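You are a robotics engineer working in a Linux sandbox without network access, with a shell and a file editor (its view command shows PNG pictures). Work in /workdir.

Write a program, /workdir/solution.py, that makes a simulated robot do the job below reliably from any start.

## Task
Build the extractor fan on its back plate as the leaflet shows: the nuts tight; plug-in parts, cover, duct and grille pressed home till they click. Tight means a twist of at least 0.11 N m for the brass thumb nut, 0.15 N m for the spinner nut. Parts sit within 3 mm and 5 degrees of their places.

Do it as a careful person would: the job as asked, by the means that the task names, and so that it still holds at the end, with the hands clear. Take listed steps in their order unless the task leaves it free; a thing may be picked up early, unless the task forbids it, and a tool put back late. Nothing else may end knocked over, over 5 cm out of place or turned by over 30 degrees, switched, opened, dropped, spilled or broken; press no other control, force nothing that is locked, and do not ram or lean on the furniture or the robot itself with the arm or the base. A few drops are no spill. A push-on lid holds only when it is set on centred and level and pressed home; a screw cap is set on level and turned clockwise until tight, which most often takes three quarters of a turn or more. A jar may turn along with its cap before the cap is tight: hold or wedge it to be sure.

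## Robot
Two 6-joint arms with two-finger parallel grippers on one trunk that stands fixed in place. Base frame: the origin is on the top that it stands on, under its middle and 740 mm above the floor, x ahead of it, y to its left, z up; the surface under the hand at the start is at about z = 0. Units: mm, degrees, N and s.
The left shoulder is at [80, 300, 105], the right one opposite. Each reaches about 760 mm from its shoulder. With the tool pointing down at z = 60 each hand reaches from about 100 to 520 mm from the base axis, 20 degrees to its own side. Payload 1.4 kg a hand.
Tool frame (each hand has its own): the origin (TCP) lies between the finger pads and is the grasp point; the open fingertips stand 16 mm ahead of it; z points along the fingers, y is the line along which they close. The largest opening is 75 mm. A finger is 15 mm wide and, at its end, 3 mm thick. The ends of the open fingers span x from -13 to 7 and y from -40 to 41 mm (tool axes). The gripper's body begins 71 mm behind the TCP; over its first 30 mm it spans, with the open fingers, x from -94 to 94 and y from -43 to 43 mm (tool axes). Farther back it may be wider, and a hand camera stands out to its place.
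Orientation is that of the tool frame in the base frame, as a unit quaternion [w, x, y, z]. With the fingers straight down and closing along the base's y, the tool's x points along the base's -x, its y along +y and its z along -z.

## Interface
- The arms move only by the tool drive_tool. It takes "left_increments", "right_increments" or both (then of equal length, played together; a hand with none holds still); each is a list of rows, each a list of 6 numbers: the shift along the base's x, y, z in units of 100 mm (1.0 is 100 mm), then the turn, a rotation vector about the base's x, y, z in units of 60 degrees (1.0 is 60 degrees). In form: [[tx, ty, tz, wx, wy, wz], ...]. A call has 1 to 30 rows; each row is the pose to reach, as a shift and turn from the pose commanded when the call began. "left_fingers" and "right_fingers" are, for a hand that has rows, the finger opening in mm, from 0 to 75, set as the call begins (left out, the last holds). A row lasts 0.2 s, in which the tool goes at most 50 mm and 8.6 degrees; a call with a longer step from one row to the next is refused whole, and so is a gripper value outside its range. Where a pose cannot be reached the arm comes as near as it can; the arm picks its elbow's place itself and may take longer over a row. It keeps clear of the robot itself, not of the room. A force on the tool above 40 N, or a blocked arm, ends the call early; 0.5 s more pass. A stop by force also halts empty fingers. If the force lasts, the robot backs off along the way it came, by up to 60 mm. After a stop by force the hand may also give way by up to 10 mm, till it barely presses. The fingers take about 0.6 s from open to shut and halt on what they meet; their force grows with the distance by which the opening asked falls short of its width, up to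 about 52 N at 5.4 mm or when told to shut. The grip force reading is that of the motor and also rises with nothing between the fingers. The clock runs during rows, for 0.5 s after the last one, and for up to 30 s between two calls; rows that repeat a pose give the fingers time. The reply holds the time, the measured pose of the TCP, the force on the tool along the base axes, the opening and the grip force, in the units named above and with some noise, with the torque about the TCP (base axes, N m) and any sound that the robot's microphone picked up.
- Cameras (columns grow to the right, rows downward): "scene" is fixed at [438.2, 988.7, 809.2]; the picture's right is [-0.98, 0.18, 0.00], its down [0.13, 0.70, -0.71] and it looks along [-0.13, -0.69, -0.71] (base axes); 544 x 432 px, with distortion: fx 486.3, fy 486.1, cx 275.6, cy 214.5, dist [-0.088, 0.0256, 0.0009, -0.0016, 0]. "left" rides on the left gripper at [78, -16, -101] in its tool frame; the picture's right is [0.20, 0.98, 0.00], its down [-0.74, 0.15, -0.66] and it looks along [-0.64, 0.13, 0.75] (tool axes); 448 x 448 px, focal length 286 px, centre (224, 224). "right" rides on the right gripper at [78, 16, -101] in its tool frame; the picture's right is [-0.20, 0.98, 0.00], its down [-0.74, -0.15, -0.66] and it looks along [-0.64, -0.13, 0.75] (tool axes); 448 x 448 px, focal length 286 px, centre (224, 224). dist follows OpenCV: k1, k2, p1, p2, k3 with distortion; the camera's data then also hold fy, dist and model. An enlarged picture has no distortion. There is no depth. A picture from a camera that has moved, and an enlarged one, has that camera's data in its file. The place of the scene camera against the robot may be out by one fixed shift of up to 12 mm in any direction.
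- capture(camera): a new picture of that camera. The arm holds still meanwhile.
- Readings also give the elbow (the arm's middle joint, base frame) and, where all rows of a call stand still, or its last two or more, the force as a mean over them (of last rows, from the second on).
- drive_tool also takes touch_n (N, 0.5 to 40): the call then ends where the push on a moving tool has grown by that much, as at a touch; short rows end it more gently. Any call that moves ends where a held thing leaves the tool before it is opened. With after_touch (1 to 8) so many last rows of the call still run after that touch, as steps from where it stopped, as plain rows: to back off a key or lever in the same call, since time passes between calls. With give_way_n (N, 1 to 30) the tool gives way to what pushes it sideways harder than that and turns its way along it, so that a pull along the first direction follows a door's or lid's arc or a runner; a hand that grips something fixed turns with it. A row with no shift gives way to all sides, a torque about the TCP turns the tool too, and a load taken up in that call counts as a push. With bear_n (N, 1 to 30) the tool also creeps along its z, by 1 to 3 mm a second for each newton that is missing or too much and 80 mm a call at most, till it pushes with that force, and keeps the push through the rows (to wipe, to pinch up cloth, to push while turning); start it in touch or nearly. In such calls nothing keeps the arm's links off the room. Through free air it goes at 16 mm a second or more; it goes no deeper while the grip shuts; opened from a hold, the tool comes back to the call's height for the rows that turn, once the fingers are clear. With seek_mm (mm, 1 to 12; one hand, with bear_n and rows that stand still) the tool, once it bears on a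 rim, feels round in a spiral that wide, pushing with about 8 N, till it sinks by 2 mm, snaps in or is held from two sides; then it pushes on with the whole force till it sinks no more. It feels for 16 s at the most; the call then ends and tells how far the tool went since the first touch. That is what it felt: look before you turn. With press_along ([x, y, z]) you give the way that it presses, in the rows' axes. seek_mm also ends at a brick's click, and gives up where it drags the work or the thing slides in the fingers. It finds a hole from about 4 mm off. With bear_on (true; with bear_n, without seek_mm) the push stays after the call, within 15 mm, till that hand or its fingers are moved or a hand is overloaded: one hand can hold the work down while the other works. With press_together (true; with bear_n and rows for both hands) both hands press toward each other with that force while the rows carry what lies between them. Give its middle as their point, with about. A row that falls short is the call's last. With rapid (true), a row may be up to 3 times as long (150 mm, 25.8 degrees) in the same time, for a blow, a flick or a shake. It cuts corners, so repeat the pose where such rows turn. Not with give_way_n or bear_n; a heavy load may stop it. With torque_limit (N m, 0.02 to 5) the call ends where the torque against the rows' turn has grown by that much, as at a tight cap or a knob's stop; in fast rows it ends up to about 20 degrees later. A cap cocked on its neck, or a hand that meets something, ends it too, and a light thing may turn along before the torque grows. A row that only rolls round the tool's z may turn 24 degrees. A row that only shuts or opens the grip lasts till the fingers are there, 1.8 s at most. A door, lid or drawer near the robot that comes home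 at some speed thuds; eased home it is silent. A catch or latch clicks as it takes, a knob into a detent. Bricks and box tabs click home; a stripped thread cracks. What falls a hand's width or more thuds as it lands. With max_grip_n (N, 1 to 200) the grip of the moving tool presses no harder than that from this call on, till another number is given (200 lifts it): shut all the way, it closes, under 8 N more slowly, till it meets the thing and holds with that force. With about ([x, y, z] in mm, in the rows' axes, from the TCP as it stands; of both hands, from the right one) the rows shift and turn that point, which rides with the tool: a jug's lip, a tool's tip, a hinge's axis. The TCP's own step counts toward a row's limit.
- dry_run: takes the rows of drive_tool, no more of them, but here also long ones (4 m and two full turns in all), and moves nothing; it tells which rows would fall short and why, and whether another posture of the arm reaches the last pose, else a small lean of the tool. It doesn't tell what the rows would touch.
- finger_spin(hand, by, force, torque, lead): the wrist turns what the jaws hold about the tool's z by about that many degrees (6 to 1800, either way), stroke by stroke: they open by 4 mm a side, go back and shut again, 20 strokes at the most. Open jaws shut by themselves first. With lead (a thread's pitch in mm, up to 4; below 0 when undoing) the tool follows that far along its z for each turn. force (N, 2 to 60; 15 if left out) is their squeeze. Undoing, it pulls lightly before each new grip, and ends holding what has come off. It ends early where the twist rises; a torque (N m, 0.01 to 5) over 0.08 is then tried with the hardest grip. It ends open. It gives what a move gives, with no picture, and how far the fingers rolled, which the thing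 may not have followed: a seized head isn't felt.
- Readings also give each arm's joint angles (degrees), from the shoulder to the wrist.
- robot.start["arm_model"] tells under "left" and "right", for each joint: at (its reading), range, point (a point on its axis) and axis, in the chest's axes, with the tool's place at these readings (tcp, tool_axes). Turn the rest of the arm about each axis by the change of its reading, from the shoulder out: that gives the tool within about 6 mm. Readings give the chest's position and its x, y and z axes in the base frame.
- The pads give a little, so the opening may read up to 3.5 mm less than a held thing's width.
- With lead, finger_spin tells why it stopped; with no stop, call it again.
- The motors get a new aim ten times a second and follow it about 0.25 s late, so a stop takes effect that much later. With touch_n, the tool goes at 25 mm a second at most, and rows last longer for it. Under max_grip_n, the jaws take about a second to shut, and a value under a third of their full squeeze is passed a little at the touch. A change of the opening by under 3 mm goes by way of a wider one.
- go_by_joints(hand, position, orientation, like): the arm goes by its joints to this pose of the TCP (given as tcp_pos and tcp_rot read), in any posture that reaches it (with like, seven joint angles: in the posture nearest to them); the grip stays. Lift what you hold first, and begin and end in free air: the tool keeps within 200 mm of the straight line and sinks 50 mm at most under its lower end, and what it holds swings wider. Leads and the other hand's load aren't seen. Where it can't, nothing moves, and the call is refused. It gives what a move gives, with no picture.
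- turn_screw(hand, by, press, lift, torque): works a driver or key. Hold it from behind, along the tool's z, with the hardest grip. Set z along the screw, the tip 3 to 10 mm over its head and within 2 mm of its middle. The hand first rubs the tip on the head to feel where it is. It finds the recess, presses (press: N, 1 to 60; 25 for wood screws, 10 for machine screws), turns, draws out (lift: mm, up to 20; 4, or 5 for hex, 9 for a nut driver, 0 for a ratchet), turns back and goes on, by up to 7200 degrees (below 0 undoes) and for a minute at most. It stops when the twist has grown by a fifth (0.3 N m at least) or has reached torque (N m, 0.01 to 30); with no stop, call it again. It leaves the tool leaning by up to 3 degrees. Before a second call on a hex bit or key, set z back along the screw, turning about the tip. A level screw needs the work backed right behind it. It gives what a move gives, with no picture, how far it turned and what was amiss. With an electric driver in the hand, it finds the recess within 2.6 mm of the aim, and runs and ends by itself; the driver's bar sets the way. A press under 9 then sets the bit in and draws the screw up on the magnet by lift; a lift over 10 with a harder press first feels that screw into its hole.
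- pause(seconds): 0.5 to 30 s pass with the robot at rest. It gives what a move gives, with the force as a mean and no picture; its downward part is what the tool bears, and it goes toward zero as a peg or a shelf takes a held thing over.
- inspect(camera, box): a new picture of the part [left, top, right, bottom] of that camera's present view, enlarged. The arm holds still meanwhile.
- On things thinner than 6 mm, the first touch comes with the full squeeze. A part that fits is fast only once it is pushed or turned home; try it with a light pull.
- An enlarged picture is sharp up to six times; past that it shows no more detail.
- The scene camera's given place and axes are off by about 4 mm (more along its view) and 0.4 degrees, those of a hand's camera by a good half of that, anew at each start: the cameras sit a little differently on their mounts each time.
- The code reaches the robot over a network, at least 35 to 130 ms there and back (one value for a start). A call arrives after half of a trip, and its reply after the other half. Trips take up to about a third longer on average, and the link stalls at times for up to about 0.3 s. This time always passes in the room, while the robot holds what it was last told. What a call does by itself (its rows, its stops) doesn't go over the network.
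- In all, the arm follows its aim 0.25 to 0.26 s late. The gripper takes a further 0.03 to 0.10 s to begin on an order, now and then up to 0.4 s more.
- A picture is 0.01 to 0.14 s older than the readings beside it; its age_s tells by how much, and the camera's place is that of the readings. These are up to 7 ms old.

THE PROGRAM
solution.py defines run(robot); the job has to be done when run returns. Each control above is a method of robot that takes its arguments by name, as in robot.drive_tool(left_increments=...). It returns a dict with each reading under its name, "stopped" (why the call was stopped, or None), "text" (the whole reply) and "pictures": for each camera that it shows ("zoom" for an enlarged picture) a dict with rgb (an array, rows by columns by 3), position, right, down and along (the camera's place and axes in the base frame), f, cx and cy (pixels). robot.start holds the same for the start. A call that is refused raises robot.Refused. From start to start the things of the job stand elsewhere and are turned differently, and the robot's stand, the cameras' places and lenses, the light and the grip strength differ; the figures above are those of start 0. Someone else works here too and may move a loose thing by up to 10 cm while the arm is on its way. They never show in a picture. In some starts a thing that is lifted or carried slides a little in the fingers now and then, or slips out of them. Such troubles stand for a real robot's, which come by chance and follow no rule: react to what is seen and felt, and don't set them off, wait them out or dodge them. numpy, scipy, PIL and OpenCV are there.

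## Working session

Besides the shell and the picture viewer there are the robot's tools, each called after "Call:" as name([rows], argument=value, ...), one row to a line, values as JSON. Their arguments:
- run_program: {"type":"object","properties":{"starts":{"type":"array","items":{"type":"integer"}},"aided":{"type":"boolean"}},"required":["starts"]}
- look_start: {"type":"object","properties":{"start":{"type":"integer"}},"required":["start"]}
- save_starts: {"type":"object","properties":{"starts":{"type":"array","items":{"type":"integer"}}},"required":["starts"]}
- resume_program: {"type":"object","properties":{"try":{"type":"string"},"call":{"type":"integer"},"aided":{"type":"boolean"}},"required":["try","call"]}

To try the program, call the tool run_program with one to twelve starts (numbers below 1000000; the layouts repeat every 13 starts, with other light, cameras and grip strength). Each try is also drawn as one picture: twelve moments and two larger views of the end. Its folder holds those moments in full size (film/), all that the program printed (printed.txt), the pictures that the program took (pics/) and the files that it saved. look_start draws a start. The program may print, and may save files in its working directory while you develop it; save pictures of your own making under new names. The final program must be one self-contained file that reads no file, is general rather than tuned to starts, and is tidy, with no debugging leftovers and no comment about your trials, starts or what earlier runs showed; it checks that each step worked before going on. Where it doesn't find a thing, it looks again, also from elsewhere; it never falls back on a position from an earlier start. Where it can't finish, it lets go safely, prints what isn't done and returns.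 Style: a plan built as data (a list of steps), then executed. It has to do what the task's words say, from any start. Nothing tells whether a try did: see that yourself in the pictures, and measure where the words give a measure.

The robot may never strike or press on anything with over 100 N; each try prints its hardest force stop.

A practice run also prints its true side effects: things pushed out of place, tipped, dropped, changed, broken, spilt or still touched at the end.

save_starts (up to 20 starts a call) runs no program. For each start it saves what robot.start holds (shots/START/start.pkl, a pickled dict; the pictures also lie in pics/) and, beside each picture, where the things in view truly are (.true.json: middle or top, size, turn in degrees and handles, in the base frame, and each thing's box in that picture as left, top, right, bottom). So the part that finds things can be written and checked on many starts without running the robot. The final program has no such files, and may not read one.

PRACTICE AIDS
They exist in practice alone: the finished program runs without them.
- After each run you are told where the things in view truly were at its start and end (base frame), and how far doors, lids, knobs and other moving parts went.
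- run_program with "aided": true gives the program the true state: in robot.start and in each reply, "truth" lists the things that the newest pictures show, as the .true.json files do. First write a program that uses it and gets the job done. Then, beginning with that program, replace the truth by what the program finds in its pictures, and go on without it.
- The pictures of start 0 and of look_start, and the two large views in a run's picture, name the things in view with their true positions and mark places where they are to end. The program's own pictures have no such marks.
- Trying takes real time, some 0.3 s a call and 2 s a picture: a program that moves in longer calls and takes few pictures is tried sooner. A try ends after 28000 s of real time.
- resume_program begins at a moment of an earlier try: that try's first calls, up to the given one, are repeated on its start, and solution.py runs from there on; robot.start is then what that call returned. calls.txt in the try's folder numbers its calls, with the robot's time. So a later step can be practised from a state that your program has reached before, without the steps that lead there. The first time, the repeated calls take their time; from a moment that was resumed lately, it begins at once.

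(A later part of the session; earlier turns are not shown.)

```bash
cd /workdir && cat src/e_arm.py
```

```text
# ---------------------------------------------------------------------------------------------- arms

LIMITS = np.array([[-148, 173], [-88, 118], [20, 175], [-88, 88], [2, 178], [-118, 118]], float)
UPPER_ARM, FOREARM, FOREARM_ANGLE, WRIST_DROP = 264.0, np.hypot(245, 60), np.degrees(np.arctan2(245, 60)), 74.0
WRIST_TO_TCP = np.array([44.0, 0.0, 166.26])
PARKED = np.array([-10.0, -12, 105, 80, 90, 0])
WIDE_F, WIDE_SIZE = 286.0, 448
MOUNTS = {"left": twist([78.18, -16.14, -99.42, -34.37, -27.98, 74.69]),
          "right": twist([78.18, 16.12, -99.92, -29.53, -36.18, 96.82])}

# Friction leaves each joint this far short of its aim. A pulse, a one-row jerk of the aim, moves it by
# PULSE_GAIN times what the pulse has beyond PULSE_START (backward, forward).
FRICTION = np.array([0.45, 1.1, 0.75, 0.7, 0.65, 0.5])
STIFFNESS = np.array([80, 80, 80, 10, 10, 10]) * 1000 * np.radians(1)  # N mm for a degree of lag
PULSE_START = np.array([[0.65, 0.65], [2.2, 2.0], [1.55, 1.07], [1.1, 1.1], [1.0, 1.0], [0.9, 0.9]])
PULSE_GAIN = np.array([0.3, 0.55, 0.55, 0.36, 0.38, 0.38])

# What readings leave out: the joints' offsets, the sag of joints 2 to 5 under weight, the shift and lean of the
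# arm's foot, and a twist of the camera's mount.
FLAW_MEAN = np.r_[0, 0, 0, 0, 0, 0, 0.45, 1.0, 2.4, 4.5, 0, 0, 0, 0, -0.7, 0, 0, 0, 0, 0, 0]
FLAW_SPREAD = np.r_[0.4, 0.5, 0.7, 3, 1, 2, 0.15, 0.4, 1.2, 2, 15, 5, 3, 0.8, 0.8, 2, 2, 2, 0.15, 0.15, 0.15]


def upright(degrees):
    """The direction in the arm's plane, as (outward, upward), that leans by so much from the vertical."""
    a = np.radians(degrees)
    return np.array([np.sin(a), np.cos(a)])


def room_of(q):
    """How far each joint is from its limits; a nearly straight elbow has little reach to give."""
    return np.minimum((q - LIMITS[:, 0]) / (1, 1, 5, 1, 1, 1), LIMITS[:, 1] - q)


def legal(q):
    return np.clip(q, LIMITS[:, 0] + 0.3, LIMITS[:, 1] - 0.3)


class Chain:
    """The geometry of one arm with its flaws: where the hand truly is at given readings of the joints."""

    def __init__(self, name, flaws=0 * FLAW_MEAN):
        self.name, self.flaws = name, flaws
        self.side = 1 if name == "left" else -1
        self.foot = twist(np.r_[flaws[10:15], 0] + (60, 300 * self.side, 0, 0, 0, 0))
        self.base = self.foot[:3, 3]
        self.mount = MOUNTS[name] @ twist(flaws[15:])

    def bones(self, q):
        """Shoulder, elbow, wrist joint and wrist middle in the arm's plane, and the hand's turn against that plane."""
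        pitch = q[1] + q[2] + q[3] - 180
        points = np.cumsum([(20, 105), UPPER_ARM * upright(q[1]), FOREARM * upright(q[1] + q[2] - 90 + FOREARM_ANGLE),
                            -WRIST_DROP * upright(pitch)], 0)
        return points, turn(Y * pitch) @ turn(X * self.side * (q[4] - 90)) @ turn(Z * self.side * q[5]) @ DOWN

    def slack(self, q):
        """By how much the joints truly stand beyond their readings."""
        points, R = self.bones(q)
        shoulder, elbow, joint, middle = points[:, 0]
        hand = middle + 60 * R[0, 2]
        loads = [0, elbow + 1.3 * joint + 0.9 * hand - 3.2 * shoulder, 1.3 * joint + 0.9 * hand - 2.2 * elbow,
                 0.9 * hand + 0.4 * middle - 1.3 * joint, -54 * self.side * R[1, 2], 0]
        return self.flaws[:6] + np.r_[0, self.flaws[6:10], 0] * loads / 1000

    def skeleton(self, q):
        """The true points of the joints, and the true pose of the tool."""
        q = q + self.slack(q)
        points, R = self.bones(q)
        swing = self.foot[:3, :3] @ turn(-Z * self.side * q[0])
        points = self.base + points @ swing[:, ::2].T
        return points, pose(points[-1] + swing @ R @ WRIST_TO_TCP, swing @ R)

    def tool(self, q):
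        return self.skeleton(q)[1]

    def camera(self, q):
        return self.tool(q) @ self.mount

    def jacobian(self, q, point=np.zeros(3)):
        """The shift and turn of a point of the tool for one degree of each joint."""
        here = self.tool(q) @ pose(point)
        return np.stack([gap(here, self.tool(q + 0.01 * d) @ pose(point)) * 100 for d in np.eye(6)], 1)

    def solve(self, T, margin=2.0):
        """The joint readings that bring the tool to T, or None if they would come within margin of a limit."""
        T = inverse(self.foot) @ T
        middle = T[:3, 3] - T[:3, :3] @ WRIST_TO_TCP
        azimuth = np.degrees(np.arctan2(middle[1], middle[0]))
        M = turn(-Z * azimuth) @ T[:3, :3] @ DOWN
        pitch, lean, roll = np.degrees([np.arctan2(M[0, 2], M[2, 2]), -np.arcsin(np.clip(M[1, 2], -1, 1)),
                                        np.arctan2(M[1, 0], M[1, 1])])
        span = np.array([norm(middle[:2]) - 20, middle[2] - 105]) + WRIST_DROP * upright(pitch)
        length = norm(span)
        if not 40 < length < UPPER_ARM + FOREARM:
            return None
        direction = np.degrees(np.arctan2(*span))
        upper, fore = (np.degrees(np.arccos((length ** 2 + a * a - b * b) / (2 * a * length)))
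                       for a, b in ((UPPER_ARM, FOREARM), (FOREARM, UPPER_ARM)))
        q2, q3 = direction - upper, upper + fore + 90 - FOREARM_ANGLE
        true = np.array([-self.side * azimuth, q2, q3, pitch + 180 - q2 - q3, 90 + self.side * lean, self.side * roll])
        q = true - self.slack(true - self.slack(true - self.flaws[:6]))
        return q if room_of(q).min() > margin else None


class Arm:
    """Moves one arm by joint angles, and makes up for the friction in its joints."""

    def __init__(self, robot, name):
        self.robot, self.name = robot, name
        self.ideal, self.chain = Chain(name), Chain(name, FLAW_MEAN)
        self.pulse_start = PULSE_START.copy()
        self.droop = np.zeros(6)
        self.held = self.hold = self.taken_from = None
        self.catches = 0
        self.note(robot.start)
        self.home = self.aim = self.sent = self.q
        self.aim_known = False

    def listen(self, reply):
        """Counts the catches that are heard to take, less those that let go."""
        for line in reply["text"].splitlines():
            if line.startswith("heard"):
                self.catches += line.count("snap") + line.count("click") - line.count("pop")
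        return reply

    def note(self, reply):
        """Takes in the readings; the finer reading of the tool's place sharpens those of the joints."""
        self.reply = reply
        q = np.delete(reply[f"{self.name}_joint angles"], 2)
        J = self.ideal.jacobian(q)[:3]
        miss = np.array(reply[f"{self.name}_tcp_pos"]) - self.ideal.tool(q)[:3, 3]
        self.q = q + J.T @ np.linalg.solve(J @ J.T + 4 * np.eye(3), miss)
        self.opening = reply[f"{self.name}_grip_width"]
        return self.listen(reply)

    @property
    def tool(self):
        return self.chain.tool(self.q)

    @property
    def camera(self):
        return self.chain.camera(self.q)

    def picture(self, box=None):
        if box is None:
            return View(self.listen(self.robot.capture(camera=self.name))["pictures"][self.name])
        return View(self.listen(self.robot.inspect(camera=self.name, box=box))["pictures"]["zoom"])

    def sag(self, q):
        """How far the arm's own weight and that of the held part bend the joints."""
        return self.droop + (self.strain(self.held.kind.weight * Z, self.held.body().middle, q) if self.held else 0)

    def increments(self, path):
        """The argument that gives a path of joint angles as rows; their turn runs on past a half circle."""
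        origin, rows = self.ideal.tool(self.sent), [np.zeros(6)]
        for q in path:
            row = gap(origin, self.ideal.tool(q))
            if row[3:] @ rows[-1][3:] < -90 ** 2:
                row[3:] -= 360 * unit(row[3:])
            rows.append(row)
        return {f"{self.name}_increments": np.round(rows[1:] / np.repeat([100, 60], 3), 6).tolist()}

    def allows(self, path):
        """Whether the robot, which keeps clear of itself, would follow a path of joint angles."""
        with suppress(self.robot.Refused):
            rows = self.increments(path[::-1][::len(path) // 30 + 1][::-1])
            return "fall short" not in self.listen(self.robot.dry_run(**rows))["text"]
        return True

    def drive(self, aims, fingers=None, **options):
        """Plays joint aims as rows, with more rows where a step is too long. Gives the reason of an early stop, or None."""
        corners, orders = [self.sent] + [legal(q + self.sag(q)) for q in aims], []
        for a, b in zip(corners, corners[1:]):
            step = gap(self.ideal.tool(a), self.ideal.tool(b)) / (3 if options.get("rapid") else 1)
            orders += list(np.linspace(a, b, int(max(norm(step[:3]) / 48, norm(step[3:]) / 8.3)) + 2)[1:])
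        if fingers is not None:
            options[f"{self.name}_fingers"] = float(np.clip(fingers, 0, 75))
        for chunk in (orders[first:first + 30] for first in range(0, len(orders), 30)):
            reply = self.note(self.robot.drive_tool(**self.increments(chunk), **options))
            if reply["stopped"]:
                self.lose_aim()
                return reply["stopped"]
            self.sent, self.aim = chunk[-1], chunk[-1] - self.sag(chunk[-1])
            if "out of reach" in reply["text"]:
                self.lose_aim()
                self.anchor()
                if abs(self.q - chunk[-1]).max() > 10:
                    return "it fell short"
        return None

    def lose_aim(self):
        self.aim, self.sent, self.aim_known = self.q, self.q, False

    def anchor(self):
        """Makes the aim known again after a call that changed it by itself."""
        if not self.aim_known:
            q = legal(self.q)
            T = self.ideal.tool(q)
            with suppress(self.robot.Refused):
                self.note(self.robot.go_by_joints(
                    hand=self.name, position=T[:3, 3].tolist(), like=np.insert(q, 2, 0).tolist(),
                    orientation=np.roll(Rotation.from_matrix(T[:3, :3]).as_quat(), 1).tolist()))
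                self.aim, self.sent, self.aim_known = q, q, True

    def rows_along(self, path, speed, spin=5.0):
        """Aims that follow a path of joint angles, easing in and out, by at most speed mm and spin degrees a row."""
        path = np.array(path)
        poses = [self.ideal.tool(q) for q in path]
        steps = np.array([gap(A, B) for A, B in zip(poses, poses[1:])])
        effort = np.maximum(norm(steps[:, :3]) / speed, norm(steps[:, 3:]) / min(spin, speed / 3))
        effort = np.r_[0, np.cumsum(np.maximum(effort, abs(np.diff(path, axis=0)).max(1) / (spin + 2)) + 1e-9)]
        count = int(effort[-1] + 3.2)
        ramp = np.minimum(np.arange(count) + 0.7, count - np.arange(count) - 0.5).clip(0, 2.5)
        times = np.r_[0, np.cumsum(ramp)] / ramp.sum() * effort[-1]
        aims = np.stack([np.interp(times, effort, joint) for joint in path.T], 1)
        lead = FRICTION * np.clip(np.diff(aims, axis=0) / 0.02, -1, 1)
        return list(aims[1:] + lead)

    def follow(self, path, speed=36.0, **options):
        rows = self.rows_along([self.q, *path], speed)
        return self.drive(rows + [rows[-1]] * 2 + [path[-1]], **options)

    def pulse(self, step):
        """Moves the joints by a small step. Learns how hard a pulse each one needs, and how much it droops."""
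        before, joints, way = self.q, np.arange(6), (step > 0).astype(int)
        size = self.pulse_start[joints, way] + np.minimum(abs(step) / PULSE_GAIN, 2.2)
        self.drive([before + np.sign(step) * size, before + np.clip(step, -0.8, 0.8)])
        short = (np.minimum(abs(step), 2.2 * PULSE_GAIN) - np.sign(step) * (self.q - before)) * (step != 0)
        self.pulse_start[joints, way] += 0.4 * np.clip(short / PULSE_GAIN, -0.6, 0.6)
        self.pulse_start = np.clip(self.pulse_start, 0.5 * PULSE_START, 1.5 * PULSE_START)
        crept = (self.q - before) * (step == 0)
        self.droop = np.clip(self.droop - (crept + 0.15 * np.sign(crept)) * (abs(crept) > 0.15), -2, 2)

    def line(self, goal):
        """Joint angles along the straight way of the tool to a goal, or None if a part of it is out of reach."""
        start = self.tool
        step = gap(start, goal)
        shares = np.linspace(0, 1, int(max(norm(step[:3]) / 6, norm(step[3:]) / 4)) + 2)[1:]
        path = [self.chain.solve(between(start, goal, share), -1.0) for share in shares]
        return None if any(q is None for q in path) else path

    def trim(self, goal, point, within, lean=0.6, turn_within=0.3, above=0.0):
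        """Brings a point of the tool to where it is at the goal pose, by pulses.

        The shoulder joint, which moves the tool up and down, is left short so that the point stays about `above`
        mm higher. The wrist does the fine work. Gives the angle of the shoulder at which the goal is reached.
        """
        J = self.chain.jacobian(self.q, point)
        weights = np.array([20, 20, 20, 1, 1, 0.5 / turn_within])
        errors = []
        for _ in range(14):
            error = gap(self.tool @ pose(point), goal @ pose(point))
            errors.append(norm(error[:3] + above * Z))
            for joints in ([1, 3, 4, 5], [0, 1, 3, 4, 5], [1, 2, 3, 4, 5], [0, 1, 2, 3, 4, 5]):
                step = np.zeros(6)
                step[joints] = np.linalg.lstsq(J[:, joints] * weights[:, None], error * weights, rcond=None)[0]
                if norm((error - J @ step)[3:5]) < lean and room_of(self.q + step).min() > 0.8:
                    break
            shoulder = self.q[1] + step[1]
            step[1] += above / J[2, 1]
            sideways = norm(J[:2].T) * abs(step)
            needed = (sideways > 0.6 * within) | (abs(step) > [9, 9, 9, 9, 9, turn_within])
            needed[1] = abs(step[1] * J[2, 1]) > max(1.0, 0.45 * above)
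            if not needed[[1, 5]].any() and norm(J[:2] @ (step * (np.arange(6) != 1))) < within or not needed.any():
                break
            if len(errors) > 4 and min(errors[-4:]) > max(2.5, 0.8 * errors[-5]):
                break
            self.pulse(step * needed)
        return shoulder

    def lower(self, shoulder):
        """Goes the last few mm by the shoulder joint alone, while friction holds the others where they are."""
        only = np.eye(6)[1]
        step = shoulder - self.q[1]
        if abs(step) > 1.0:
            lead = 0.55 * np.sign(step) * FRICTION[1]
            self.drive([self.q + only * (share * step + lead) for share in (0.4, 0.7, 0.9, 1, 1)] + [self.q + only * step])
        else:
            self.pulse(only * step)

    def strain(self, force, point, q=None):
        """How far beyond the joints their aims must lie for a point of the tool to push with a force."""
        return np.degrees(self.chain.jacobian(self.q if q is None else q, point)[:3].T @ force) / STIFFNESS

    def push(self, goal, force, point, rows=8):
        """Goes for some joint angles while the push of a point of the tool grows to a force."""
        strain = self.strain(force, point)
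        step = goal - self.q + strain + FRICTION * np.clip((goal - self.q + strain) / 0.3, -1, 1)
        shares = np.r_[np.linspace(0, 1, rows + 1)[1:], 1, 1]
        return self.drive([self.aim + share * (self.q + step - self.aim) for share in shares])

    def relax(self):
        """Takes the strain out of the joints."""
        self.drive([self.aim + share * (self.q - self.aim) for share in (0.3, 0.6, 0.85, 1)])

    def rest(self, seconds):
        self.note(self.robot.pause(seconds=seconds))

    def grip(self, opening, rows=3, **options):
        return self.drive([self.aim] * rows, fingers=opening, **options)
```

```bash
cd /workdir && cat src/i_bench.py src/j_survey.py
```

```text
# ---------------------------------------------------------------------------------------------- bench

# Where the leaflet, and where any part, may stand as long as it has not been found.
FAR_SIDE = Body(Model([block((365, 1000), (-800, 800), (0, 300), GREY, step=99)]), np.eye(4))
LOW_AIR = Body(Model([block((-300, 1000), (-800, 800), (0, 95), GREY, step=99)]), np.eye(4))
CELLS = np.array([(x, y, 10.0) for x in range(-30, 781, 30) for y in range(-480, 721, 30)])


def around(point, spread):
    """A weight for each cell that falls off with the distance from a point."""
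    return np.exp(-0.5 * (norm((CELLS - point)[:, :2]) / spread) ** 2)


class Trouble(Exception):
    """A step did not work out, and may be tried afresh."""


class Stuck(Exception):
    """The job cannot go on."""


class Bench:
    """What is known of the table and the things on it, and the moves between them."""

    def __init__(self, robot):
        self.robot = robot
        self.arms = self.left, self.right = Arm(robot, "left"), Arm(robot, "right")
        self.gauge = Gauge(self.arms)
        self.plate = self.work = self.leaflet = self.table = None
        self.loose, self.fitted = [], []
        self.fallen = {}  # For each kind of part that may have fallen over: where its top is thought to point.
        self.unknown, self.unseen = [FAR_SIDE, LOW_AIR], np.ones(len(CELLS))

    def fixtures(self):
        bodies = [Body(MAST, np.eye(4), True)] + [Body(ARM_FOOT, pose(arm.ideal.base), True) for arm in self.arms]
        return bodies + ([] if self.leaflet is None else [Body(LEAFLET, self.leaflet, True)])

    def assembly(self, unsure=False):
        if self.plate is None:
            return []
        return [Body(PLATE, self.plate, unsure)] + [part.body(self.plate, unsure) for part in self.fitted]

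    def scenery(self, but=(), unsure=False):
        return self.fixtures() + self.assembly(unsure) + [part.body(unsure=unsure) for part in self.loose if part not in but]

    def other(self, arm):
        return self.right if arm is self.left else self.left

    def space(self, arm, opening=None, but=(), loaded=True):
        other = self.other(arm)
        return Space(arm, self.scenery(but) + self.unknown, arm_balls(other.chain, other.q) + (0, 0, 0, ARM_GUARD),
                     arm.opening if opening is None else opening, arm.held.body() if loaded and arm.held else None)

    def ways(self, arm, goal, fingers):
        """Clear paths to some joint angles: straight there, and by way of the parked posture."""
        space = self.space(arm, max(arm.opening, fingers))
        for stops in ([goal], [PARKED, goal]) if goal is not None else ():
            legs = [space.route(start, end) for start, end in zip([arm.q] + stops, stops)]
            if None not in legs:
                yield sum(legs, [])

    def way(self, arm, goal, fingers=0, beyond=()):
        """A clear path that the robot allows, as it does the postures beyond its end; or None."""
        return next((path for path in self.ways(arm, goal, fingers) if arm.allows([*path, *beyond])), None)

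    def check_hold(self, arm):
        """Makes sure that the held part is still between the fingers; one that hangs by its end is taken to hang low."""
        held = arm.held
        if held and arm.opening < max(1.2, arm.hold.width - 8):
            self.fallen[held.kind], self.unseen = Z, np.maximum(self.unseen, 3 * around(arm.tool[:3, 3], 120))
            held.T = shifted(held.T, Z * (TIP - 8 - carry(held.T, held.kind.model.corners)[:, 2].min()))
            arm.held, arm.hold = held if arm.opening > 1.2 else None, replace(arm.hold, width=arm.opening)
            raise Trouble(f"the {held.kind.name} has slipped in the fingers, or out of them")

    def check_move(self, arm, stopped):
        if stopped:
            arm.rest(1.0)
        self.check_hold(arm)
        if stopped:
            raise Trouble(f"the {arm.name} arm was stopped: {stopped}")

    def travel(self, arm, goal, fingers=None):
        """Moves an arm through free air to some joint angles."""
        arm.anchor()
        path = self.way(arm, goal, fingers or 0) or next(self.ways(arm, goal, fingers or 0), None)
        if path is None:
            raise Trouble(f"the {arm.name} arm has no clear way")
        arm.droop = np.zeros(6)
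        self.check_move(arm, arm.follow(path, fingers=fingers))

    def slide(self, arm, goal, speed=12.0):
        """Moves the tool straight to a pose."""
        path = arm.line(goal)
        if path is None:
            raise Trouble(f"the {arm.name} arm cannot reach")
        self.check_move(arm, arm.follow(path, speed))

    def back_off(self, arm):
        """Lifts a hand till it is clear of everything."""
        arm.anchor()
        for _ in range(3):
            path = arm.line(shifted(arm.tool, 25 * Z)) or arm.line(backed(arm.tool, 25))
            if path and not self.space(arm).free(arm.q, 8, 10):
                self.check_move(arm, arm.follow(path, 8.0))

    def close_view(self, arm, points, least=75):
        """An enlarged picture of some points."""
        pixels = WIDE_F * (lambda p: p[:, :2] / np.maximum(p[:, 2:], 1))(carry(inverse(arm.camera), points)) + WIDE_SIZE / 2
        side = np.clip(np.ptp(pixels, axis=0).max() + 24, least, WIDE_SIZE)
        corner = np.clip((pixels.min(0) + pixels.max(0) - side) / 2, 0, WIDE_SIZE - side)
        return arm.picture([int(v) for v in (*corner, *(corner.astype(int) + int(side)))])

    def hand(self, arm):
        return Body(hand_model(round(arm.opening)), arm.tool, unsure=True)

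    def park(self, arm):
        if abs(PARKED - arm.q).max() > 5:
            self.travel(arm, PARKED)


# ---------------------------------------------------------------------------------------------- finding things

LEAFLET_FACE = np.array([(x, -96.5 + 151.5 * s, 265 * s) for x in range(-205, 206, 10) for s in np.linspace(0.01, 0.99, 30)])
LIKELY, SURE = 0.3, 0.5


@dataclass(eq=False)
class Look:
    """A wide picture of the table, with the posture of the robot as it was taken."""
    arm: Arm
    q: np.ndarray
    opening: float
    balls: np.ndarray
    view: View = None

    @property
    def camera(self):
        return self.arm.chain.camera(self.q)

    @property
    def hand(self):
        return Body(hand_model(round(self.opening)), self.arm.chain.tool(self.q), unsure=True)

    def hidden(self, bodies, rays):
        """For rays from the camera, whether the robot or one of the bodies is in the way."""
        eye = self.camera[:3, 3]
        to_balls = self.balls[:, :3] - eye
        along = rays @ to_balls.T
        return ((cast([self.hand] + bodies, eye, rays)[2] >= 0)
                | ((along > 0) & (norm(to_balls) ** 2 - along ** 2 < (self.balls[:, 3] + 8) ** 2)).any(1))

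    def sees(self, point, bodies):
        """Whether a point is in plain sight."""
        local = carry(inverse(self.camera), point)
        return norm(local[:2]) < 0.72 * local[2] and not self.hidden(bodies, unit(point - self.camera[:3, 3])[None])[0]

    def shows(self, bodies):
        """How well each cell of the table is shown."""
        shown = clearness(self.camera)
        near = np.flatnonzero(shown)
        shown[near] *= np.where(self.hidden(bodies, unit(CELLS[near] - self.camera[:3, 3])), 0.1, 1)
        return shown

    def unexplained(self, bodies):
        """A mask of the pixels that show neither the robot nor one of the bodies."""
        grid = np.mgrid[1.5:WIDE_SIZE:4, 1.5:WIDE_SIZE:4].T
        hidden = self.hidden(bodies, self.view.rays(grid.reshape(-1, 2)) @ self.camera[:3, :3].T).reshape(grid.shape[:2])
        return cv2.dilate(np.kron(hidden, np.ones((4, 4))), np.ones((7, 7))) == 0

    def evidence(self, hues, unexplained):
        """A picture that is 1 where one of some hues shows, -1 where the bare table shows, and 0 elsewhere."""
        masks = self.view.hues
        return (sum(masks[hue] for hue in hues) - masks["table"].astype(int)).astype(np.float32) * unexplained

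    def bare(self, body, unexplained):
        """The share of a body in whose place the picture shows the bare table."""
        local = carry(inverse(self.camera) @ body.T, body.model.cloud)
        pixels = self.view.project(local)
        pixels = pixels[self.view.holds(pixels) & (local[:, 2] > 20)].round().astype(int)
        size = 2 * int(5 * self.view.f / norm(local.mean(0))) + 3
        table = cv2.erode(self.view.hues["table"].astype(np.uint8), np.ones((size, size))) & unexplained
        return table[pixels[:, 1], pixels[:, 0]].sum() / len(local)

    def overlap(self, body, evidence, reach):
        """Slides a body's shape over the evidence by up to reach pixels. Gives the best agreement, and the body there."""
        view, camera = self.view, self.camera
        local = carry(inverse(camera) @ body.T, body.model.corners)
        pixels = view.project(local).clip(-40, WIDE_SIZE + 40)
        step = max(1.0, np.ptp(pixels, axis=0).max() / 40)
        pad, size = int(reach / step), (np.ptp(pixels, axis=0) / step).astype(int) + 10
        grid = pixels.min(0) + step * (np.mgrid[-pad:size[0] + pad, -pad:size[1] + pad].T - 4)
        own = grid[pad:pad + size[1], pad:pad + size[0]]
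        inside = cast([body], camera[:3, 3], view.rays(own.reshape(-1, 2)) @ camera[:3, :3].T)[2].reshape(size[::-1]) >= 0
        if local[:, 2].min() < 20 or not inside.any():
            return 0.0, body
        near, far = (cv2.dilate(inside.astype(np.float32), np.ones((n, n))) for n in (3, 7))
        shape = inside / inside.sum() - (far - near) / max((far - near).sum(), 1)
        scores = cv2.matchTemplate((view.sample(grid, evidence) * view.holds(grid)).astype(np.float32),
                                   shape.astype(np.float32), cv2.TM_CCORR)
        _, score, _, best = cv2.minMaxLoc(scores)
        at = view.project(carry(inverse(camera), body.middle)) + step * (np.array(best) - pad)
        return score / 2, body.moved(pose(view.spot(camera, at, body.middle[2]) - body.middle))

    def trial(self, kind, rest, seed, evidence, reach, others):
        """The part that best explains the evidence around a pixel, if it rests on the table with some turn."""
        at = self.view.spot(self.camera, seed, Part(kind, kind.resting(rest, Z)).centre[2])
        bodies = [Body(kind.model, kind.resting(R, at)) for R in kind.turns(rest, 6)]
        score, body = max((self.overlap(body, evidence, reach) for body in bodies), key=lambda option: option[0])
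        if score < 0.3:
            return None
        body = self.overlap(body, evidence, 6)[1]
        result = fit([self.view], self.camera, [body], [self.hand] + others, pose(body.middle), [6, 6, 1, 0.2, 0.2, 12], [5, 3, 2, 1])
        score = self.overlap(body.moved(result.move), evidence, 0)[0]
        nearness = min(1, 1.1 - norm(at - self.camera[:3, 3]) / 2500)
        return Part(kind, kind.settled(result.move @ body.T, rest[2]), score * result.match * nearness * (0.9 + 0.1 * max(rest[2, 2], 0)))

    def parts(self, rests, others):
        """Parts that may be in this picture besides the other bodies; rests gives the turns that each kind may have."""
        camera, unexplained = self.camera, self.unexplained(others)
        for kind in rests:
            evidence = self.evidence(kind.hues, unexplained)
            for patch in patches(cv2.morphologyEx((evidence > 0).astype(np.uint8), cv2.MORPH_OPEN, np.ones((2, 2))), 25):
                spots = self.view.spot(camera, patch, kind.model.middle[2])
                near = (norm(spots - camera[:3, 3]) < 620) & (abs(spots - CELLS.mean(0)) < np.ptp(CELLS, axis=0) / 2 + 40).all(1)
                if near.sum() < 25:
                    continue
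                width = self.view.f * kind.bulk / np.median(carry(inverse(camera), spots[near])[:, 2])
                if not 0.3 < near.sum() / width ** 2 < (5 if kind.bulk < 40 else 20):
                    continue
                reach = max(width / 2, 10)
                tiles = np.unique((patch[near] - patch[near].min(0)) // int(3.5 * reach), axis=0, return_inverse=True)[1].ravel()
                for tile, rest in product(np.flatnonzero(np.bincount(tiles) > 0.25 * width ** 2), rests[kind]):
                    part = self.trial(kind, rest, patch[near][tiles == tile].mean(0), evidence, reach, others)
                    if part:
                        yield part

    def leaflets(self):
        """Poses of the leaflet that the straight borders of the bare table suggest."""
        view, camera = self.view, self.camera
        table = cv2.morphologyEx(view.hues["table"].astype(np.uint8), cv2.MORPH_OPEN, np.ones((5, 5)))
        for contour in cv2.findContours(table, cv2.RETR_LIST, cv2.CHAIN_APPROX_NONE)[0]:
            corners = cv2.approxPolyDP(contour, 2.5, True)[:, 0]
            for ends in zip(corners, np.roll(corners, -1, 0)):
                a, b = sorted(view.spot(camera, np.array(ends), 0), key=lambda p: -np.arctan2(*(p - camera[:3, 3])[1::-1]))
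                if norm(ends[0] - ends[1]) > 35 and 50 < norm(b - a) < 470 and view.holds(np.mean(ends, 0), 5):
                    for corner, x in ((a, -210), (b, 210)):
                        yield standing(*corner[:2], np.degrees(np.arctan2(*(b - a)[1::-1]))) @ standing(-x, 96.5)

    def printed(self, others, leaflets):
        """For each pose of the leaflet, how much of the picture shows print on its face, less what shows none."""
        blue = tone(self.view.smooth[..., 2])
        busy = cv2.blur(abs(blue - cv2.blur(blue, (7, 7))), (15, 15)) > 0.03
        evidence = np.where(self.view.hues["table"], -2, np.where(busy, 1, -0.5)) * self.unexplained(others)
        local = np.array([carry(inverse(self.camera) @ T, LEAFLET_FACE) for T in leaflets])
        pixels, facing = self.view.project(local), unit(np.cross(local[:, 1] - local[:, 0], local[:, -1] - local[:, 0]))
        size = np.maximum(0, (local * facing[:, None]).sum(-1)) * 300 ** 2 / norm(local) ** 3
        return (self.view.sample(pixels, evidence.astype(np.float32)) * size * self.view.holds(pixels) * (local[..., 2] > 20)).mean(1)


def gaze(chain, target, yaw, pitch, lean, distance):
    """Joint angles at which the camera sees a target from a distance, in the part of its picture above the fingers."""
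    out = target - chain.base
    R = turn(Z * np.degrees(np.arctan2(out[1], out[0]))) @ turn(-Y * pitch) @ turn(X * lean) @ turn(Z * yaw) @ DOWN
    return chain.solve(pose(target - R @ carry(chain.mount, distance * unit(np.array([0, -0.45, 1.0]))), R), 4.0)


@lru_cache(None)
def lookouts(name):
    """Postures from which an arm can look over the table, and how well each one shows each cell."""
    chain, postures, shown = Chain(name, FLAW_MEAN), [], []
    for azimuth, r, z, tilt, yaw in product(range(-75, 91, 15), (200, 270, 350, 430, 510), (160, 240), (0, 15, 30, 45), (-100, -50, 0, 50, 100)):
        azimuth *= -chain.side
        q = chain.solve(pose(chain.base + r * heading(azimuth) + z * Z, turn(Z * azimuth) @ turn(-Y * tilt) @ turn(Z * yaw) @ DOWN), 5.0)
        if q is not None:
            postures.append(q)
            shown.append(clearness(chain.camera(q)))
    return np.array(postures), np.array(shown)


def clearness(camera):
    """How well a hand's camera shows each cell of the table: near, from above, and clear of the fingers."""
    local = carry(inverse(camera), CELLS)
    u, v = (local[:, :2] / np.maximum(local[:, 2:], 1)).T
    steep = (camera[2, 3] - CELLS[:, 2]) / norm(local)
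    return ((abs(u) < 0.7) & (v > -0.7) & (v < 0.75 * abs(u) - 0.1) & (v < 0.35)) * np.clip(
        np.minimum((640 - norm(local)) / 340, (steep - 0.35) / 0.3), 0, 1)


class Surveyor(Bench):
    """Finds the things on the table, and the flaws of the arms."""

    def __init__(self, robot):
        super().__init__(robot)
        self.looks = []

    def outlook(self, arm, q, opening):
        other = self.other(arm)
        return Look(arm, q, opening, np.vstack([arm_balls(other.chain, other.q), arm_balls(arm.chain, q)[11:]]))

    def look(self, arm):
        look = replace(self.outlook(arm, arm.q, arm.opening), view=arm.picture())
        self.looks.append(look)
        self.unseen *= 1 - 0.85 * look.shows(self.scenery())
        return look

    def interest(self):
        """How much each cell is worth a look: where a part may be, and most where one has been seen badly."""
        reach = np.min([norm(CELLS - arm.chain.base) for arm in self.arms], 0)
        chance = np.clip((780 - reach) / 100, 0, 1)
        if self.plate is not None:
            chance *= 0.1 + around(self.plate[:3, 3], 300)
        taken = self.scenery(but=[part for part in self.loose if part.merit < SURE])
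        chance *= np.min([body.model.distance(carry(inverse(body.T), CELLS - 6 * Z)) for body in taken], 0) > 8
        return self.unseen * (chance + sum(150 * (1 - part.merit) ** 4 * around(part.T[:3, 3], 25) for part in self.loose))

    def look_around(self, interest, arms):
        """Looks from the free posture that shows most of the cells of interest and has not been used lately."""
        options = []
        for arm in arms:
            postures, shown = lookouts(arm.name)
            ease = 1 / (1 + abs(postures - arm.q).max(1) / 300)
            for look in self.looks:
                ease *= (look.arm is not arm) | (abs(postures - look.q).max(1) > 20)
            space = self.space(arm)
            for k in islice((k for k in np.argsort(-ease * (shown @ interest)) if space.free(postures[k], 30, 100)), 25):
                options.append((ease[k] * self.outlook(arm, postures[k], 10).shows(self.scenery()) @ interest, arm, postures[k]))
        for _, arm, q in sorted(options, key=lambda option: -option[0]):
            if self.way(arm, q):
                self.travel(arm, q, None if arm.held else 10)
                return self.look(arm)
        raise Trouble("there is no place to look from")

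    def lacking(self, kind):
        """How many parts of a kind are neither fitted, nor held, nor seen well."""
        sure = [part for part in self.loose if part.merit >= SURE] + self.fitted + [arm.held for arm in self.arms if arm.held]
        return kind.count - sum(part.kind is kind for part in sure)

    def rests(self, kind):
        """The turns with which a part of a kind may rest on the table."""
        return [np.eye(3)] + [turn(fall) for fall in kind.falls if kind in self.fallen]

    def notice(self, look):
        """Brings the list of loose parts up to date with a look."""
        others = self.fixtures() + self.assembly(True) + [arm.held.body(arm.tool, True) for arm in self.arms if arm.held]
        unexplained = look.unexplained(others)
        for part in self.loose:
            bare = look.bare(part.body(), unexplained)
            if part.merit >= SURE > part.merit * (1 - bare) ** 2:
                self.unseen = np.maximum(self.unseen, 3 * around(part.T[:3, 3], 70))
            part.merit *= (1 - bare) ** 2
        kinds = [kind for kind in KINDS.values() if sum(part.kind is kind for part in self.fitted) < kind.count]
        self.sift(list(look.parts({kind: self.rests(kind) for kind in kinds}, others)), look)
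        others += [part.body(unsure=True) for part in self.loose if part.merit >= SURE]
        self.sift(list(look.parts({kind: self.rests(kind) for kind in kinds if self.lacking(kind) > 0}, others)), look)

    def sift(self, found, look):
        """Keeps those of the known and the newly found parts that no better one clashes with."""
        old, self.loose, eye = self.loose, [], look.camera[:3, 3]
        for part in sorted(old + found, key=lambda part: -part.merit):
            body, better = part.body(), [other.body() for other in self.loose]
            twins = [other for other in self.loose if other.kind is part.kind and norm(other.centre - part.centre) < part.kind.bulk / 2]
            if part.merit < LIKELY or twins or distance_to(better, carry(body.T, body.model.cloud)) < 0:
                continue
            if part in old or part.merit > 0.7 or cast(better, eye, unit(body.middle - eye)[None])[2][0] < 0:
                self.loose.append(part)

    def measure_loose(self, arm, part, span):
        """Fits a loose part to a close picture, in all the ways that it may rest.

        Gives its pose on the table, how much higher than that it is seen, and the fit.
        """
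        kind, camera = part.kind, arm.camera
        view = self.close_view(arm, np.vstack([carry(part.T, kind.model.corners) + span * d for d in (X, -X, Y, -Y)]))
        others = [self.hand(arm)] + self.scenery(but=[part], unsure=True)
        best, least, pixel = None, -np.inf, view.project(carry(inverse(camera), part.centre))
        rests = [part.T[:3, :3]] + [rest for rest in self.rests(kind) if kind in self.fallen and rest[2] @ part.up < 0.99]
        for R in (R for rest in rests for R in kind.turns(rest, 6)):
            height = Part(kind, kind.resting(R, Z)).centre[2]
            body = Body(kind.model, kind.resting(R, view.spot(camera, pixel, height)))
            body = body.moved(slid_across(view, camera, body, others, body.middle, span))
            spin = 6 if kind.period or abs(R[2, 2]) < 0.5 else 0.01
            result = fit([view], camera, [body], others, pose(body.middle), [5, 5, 3, 0.3, 0.3, spin], [3, 2, 1.2, 0.8])
            seen = Part(kind, result.move @ body.T)
            merit = result.merit(3) - ((seen.centre[2] - height) / 11) ** 2
            if merit > least:
                best = kind.facing(kind.settled(seen.T, R[2]), part.T[:3, 2]), seen.centre[2] - height, result
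                least = merit + 0.02
        return best

    def look_closer(self, look):
        """Takes enlarged pictures of the doubtful parts that the newest look shows."""
        for part in self.loose:
            if part.merit < SURE and self.lacking(part.kind) > 0 and look.sees(part.body().middle, self.scenery(but=[part])):
                T, _, found = self.measure_loose(look.arm, part, 12)
                if found.merit(2.4) > POOR:
                    part.T, part.merit = T, max(found.match, SURE)
                else:
                    part.merit *= 0.8
        self.sift([], look)

    def search(self, wanted, tries):
        """Looks around, so many times at the most, for as long as something is wanted."""
        for _ in range(tries):
            if not wanted():
                break
            look = self.look_around(self.interest(), self.arms)
            self.notice(look)
            self.look_closer(look)

    def find(self, kind):
        """The loose parts of a kind, the one that was seen best first."""
        def found():
            return sorted((part for part in self.loose if part.kind is kind and part.merit >= SURE), key=lambda part: -part.merit)

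        self.search(lambda: not found(), 4)
        if not found():
            self.fallen.setdefault(kind, Z)
        self.search(lambda: not found(), 30)
        for part in found():
            part.T = kind.facing(part.T, self.fallen.get(kind, Z))
        return found()

    def find_leaflet(self):
        """Puts the leaflet where all looks so far agree with it best, if they show enough of it."""
        self.leaflet = None
        leaflets = [T for look in self.looks for T in look.leaflets() if 450 < T[0, 3] < 950]
        if leaflets:
            merits = sum(look.printed(self.scenery(unsure=True), leaflets) for look in self.looks)
            if merits.max() > 0.3:
                self.leaflet = leaflets[merits.argmax()]

    def sight_plate(self, look):
        """Adds a picture to those that gauge its arm, if it shows the plate."""
        found = acquire_plate(look.view, look.camera, look.arm.chain.mount, look.opening, self.gauge.plate)
        if found:
            self.gauge.sightings.append(Sighting(look.arm, look.q, found[0], found[1].spread, found[1].match))
            self.gauge.solve()
            self.plate = self.gauge.plate

    def viewpoints(self, arm, target):
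        """Free postures from which an arm's camera looks down at a point."""
        space = self.space(arm)
        ways = product((0, -35, 35, -70, 70, -100, 100), (0, 15, 30, 45), (0, -20, 20), (220, 280, 340))
        return [q for q in (gaze(arm.chain, target, *way) for way in ways)
                if space.free(q, 30, 60) and unit(arm.chain.camera(q)[:3, 3] - target)[2] > 0.55]

    def calibrate(self, arm, wanted):
        """Looks at the plate from postures that differ as much as they can."""
        options = self.viewpoints(arm, carry(self.plate, (25, 0, DECK)))
        for _ in range(wanted + 5):
            taken = [s.q for s in self.gauge.sightings if s.arm is arm]
            if len(taken) >= wanted or not options:
                break
            novelty = [min(norm((q - old) * (1, 1, 1, 1, 1.5, 0.5)) for old in taken or [arm.q]) for q in options]
            q = options.pop(np.argmax(novelty))
            if self.way(arm, q):
                self.travel(arm, q)
                self.sight_plate(self.look(arm))

    def draw_in(self):
        """Lifts the hands from where they start, and parks them."""
        for arm in self.arms:
            arm.anchor()
            arm.follow([self.space(arm).raised(arm.q, 140, 300), PARKED], fingers=10)

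    def known_table(self):
        """The part of the table that lies between the things on it."""
        points = [body.T[:3, 3] for body in self.scenery(but=[part for part in self.loose if part.merit < SURE])]
        points += list(carry(self.plate, PLATE.solids[0].corners))
        return Hull([(x, y, z) for x, y, _ in points for z in (-100, 0)], TABLE, step=99)

    def survey(self):
        """Finds the plate, the leaflet and the parts, keeping out of the room that has not been seen yet."""
        for _ in range(25):
            if self.plate is None:
                self.sight_plate(self.look_around(self.interest() * (0.2 + around(400 * X, 200)), self.arms))
        if self.plate is None:
            raise Stuck("the back plate is not to be seen")
        for arm in self.arms:
            self.park(self.other(arm))
            self.calibrate(arm, 3)
        for _ in range(8):
            self.find_leaflet()
            if self.leaflet is not None:
                break
            self.look_around(self.interest() * (CELLS[:, 0] > 450), self.arms)
        self.unknown = [LOW_AIR]
        for arm, views in ((self.right, 5), (self.left, 6)):
            self.park(self.other(arm))
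            self.calibrate(arm, views)
        self.find_leaflet()
        for look in self.looks:
            self.notice(look)
        self.unseen = np.prod([1 - 0.85 * look.shows(self.scenery()) for look in self.looks], 0)
        self.looks = deque(self.looks, 12)
        self.search(lambda: any(self.lacking(kind) > 0 for kind in KINDS.values()), 20)
        self.unknown, self.table = [], self.known_table()
```

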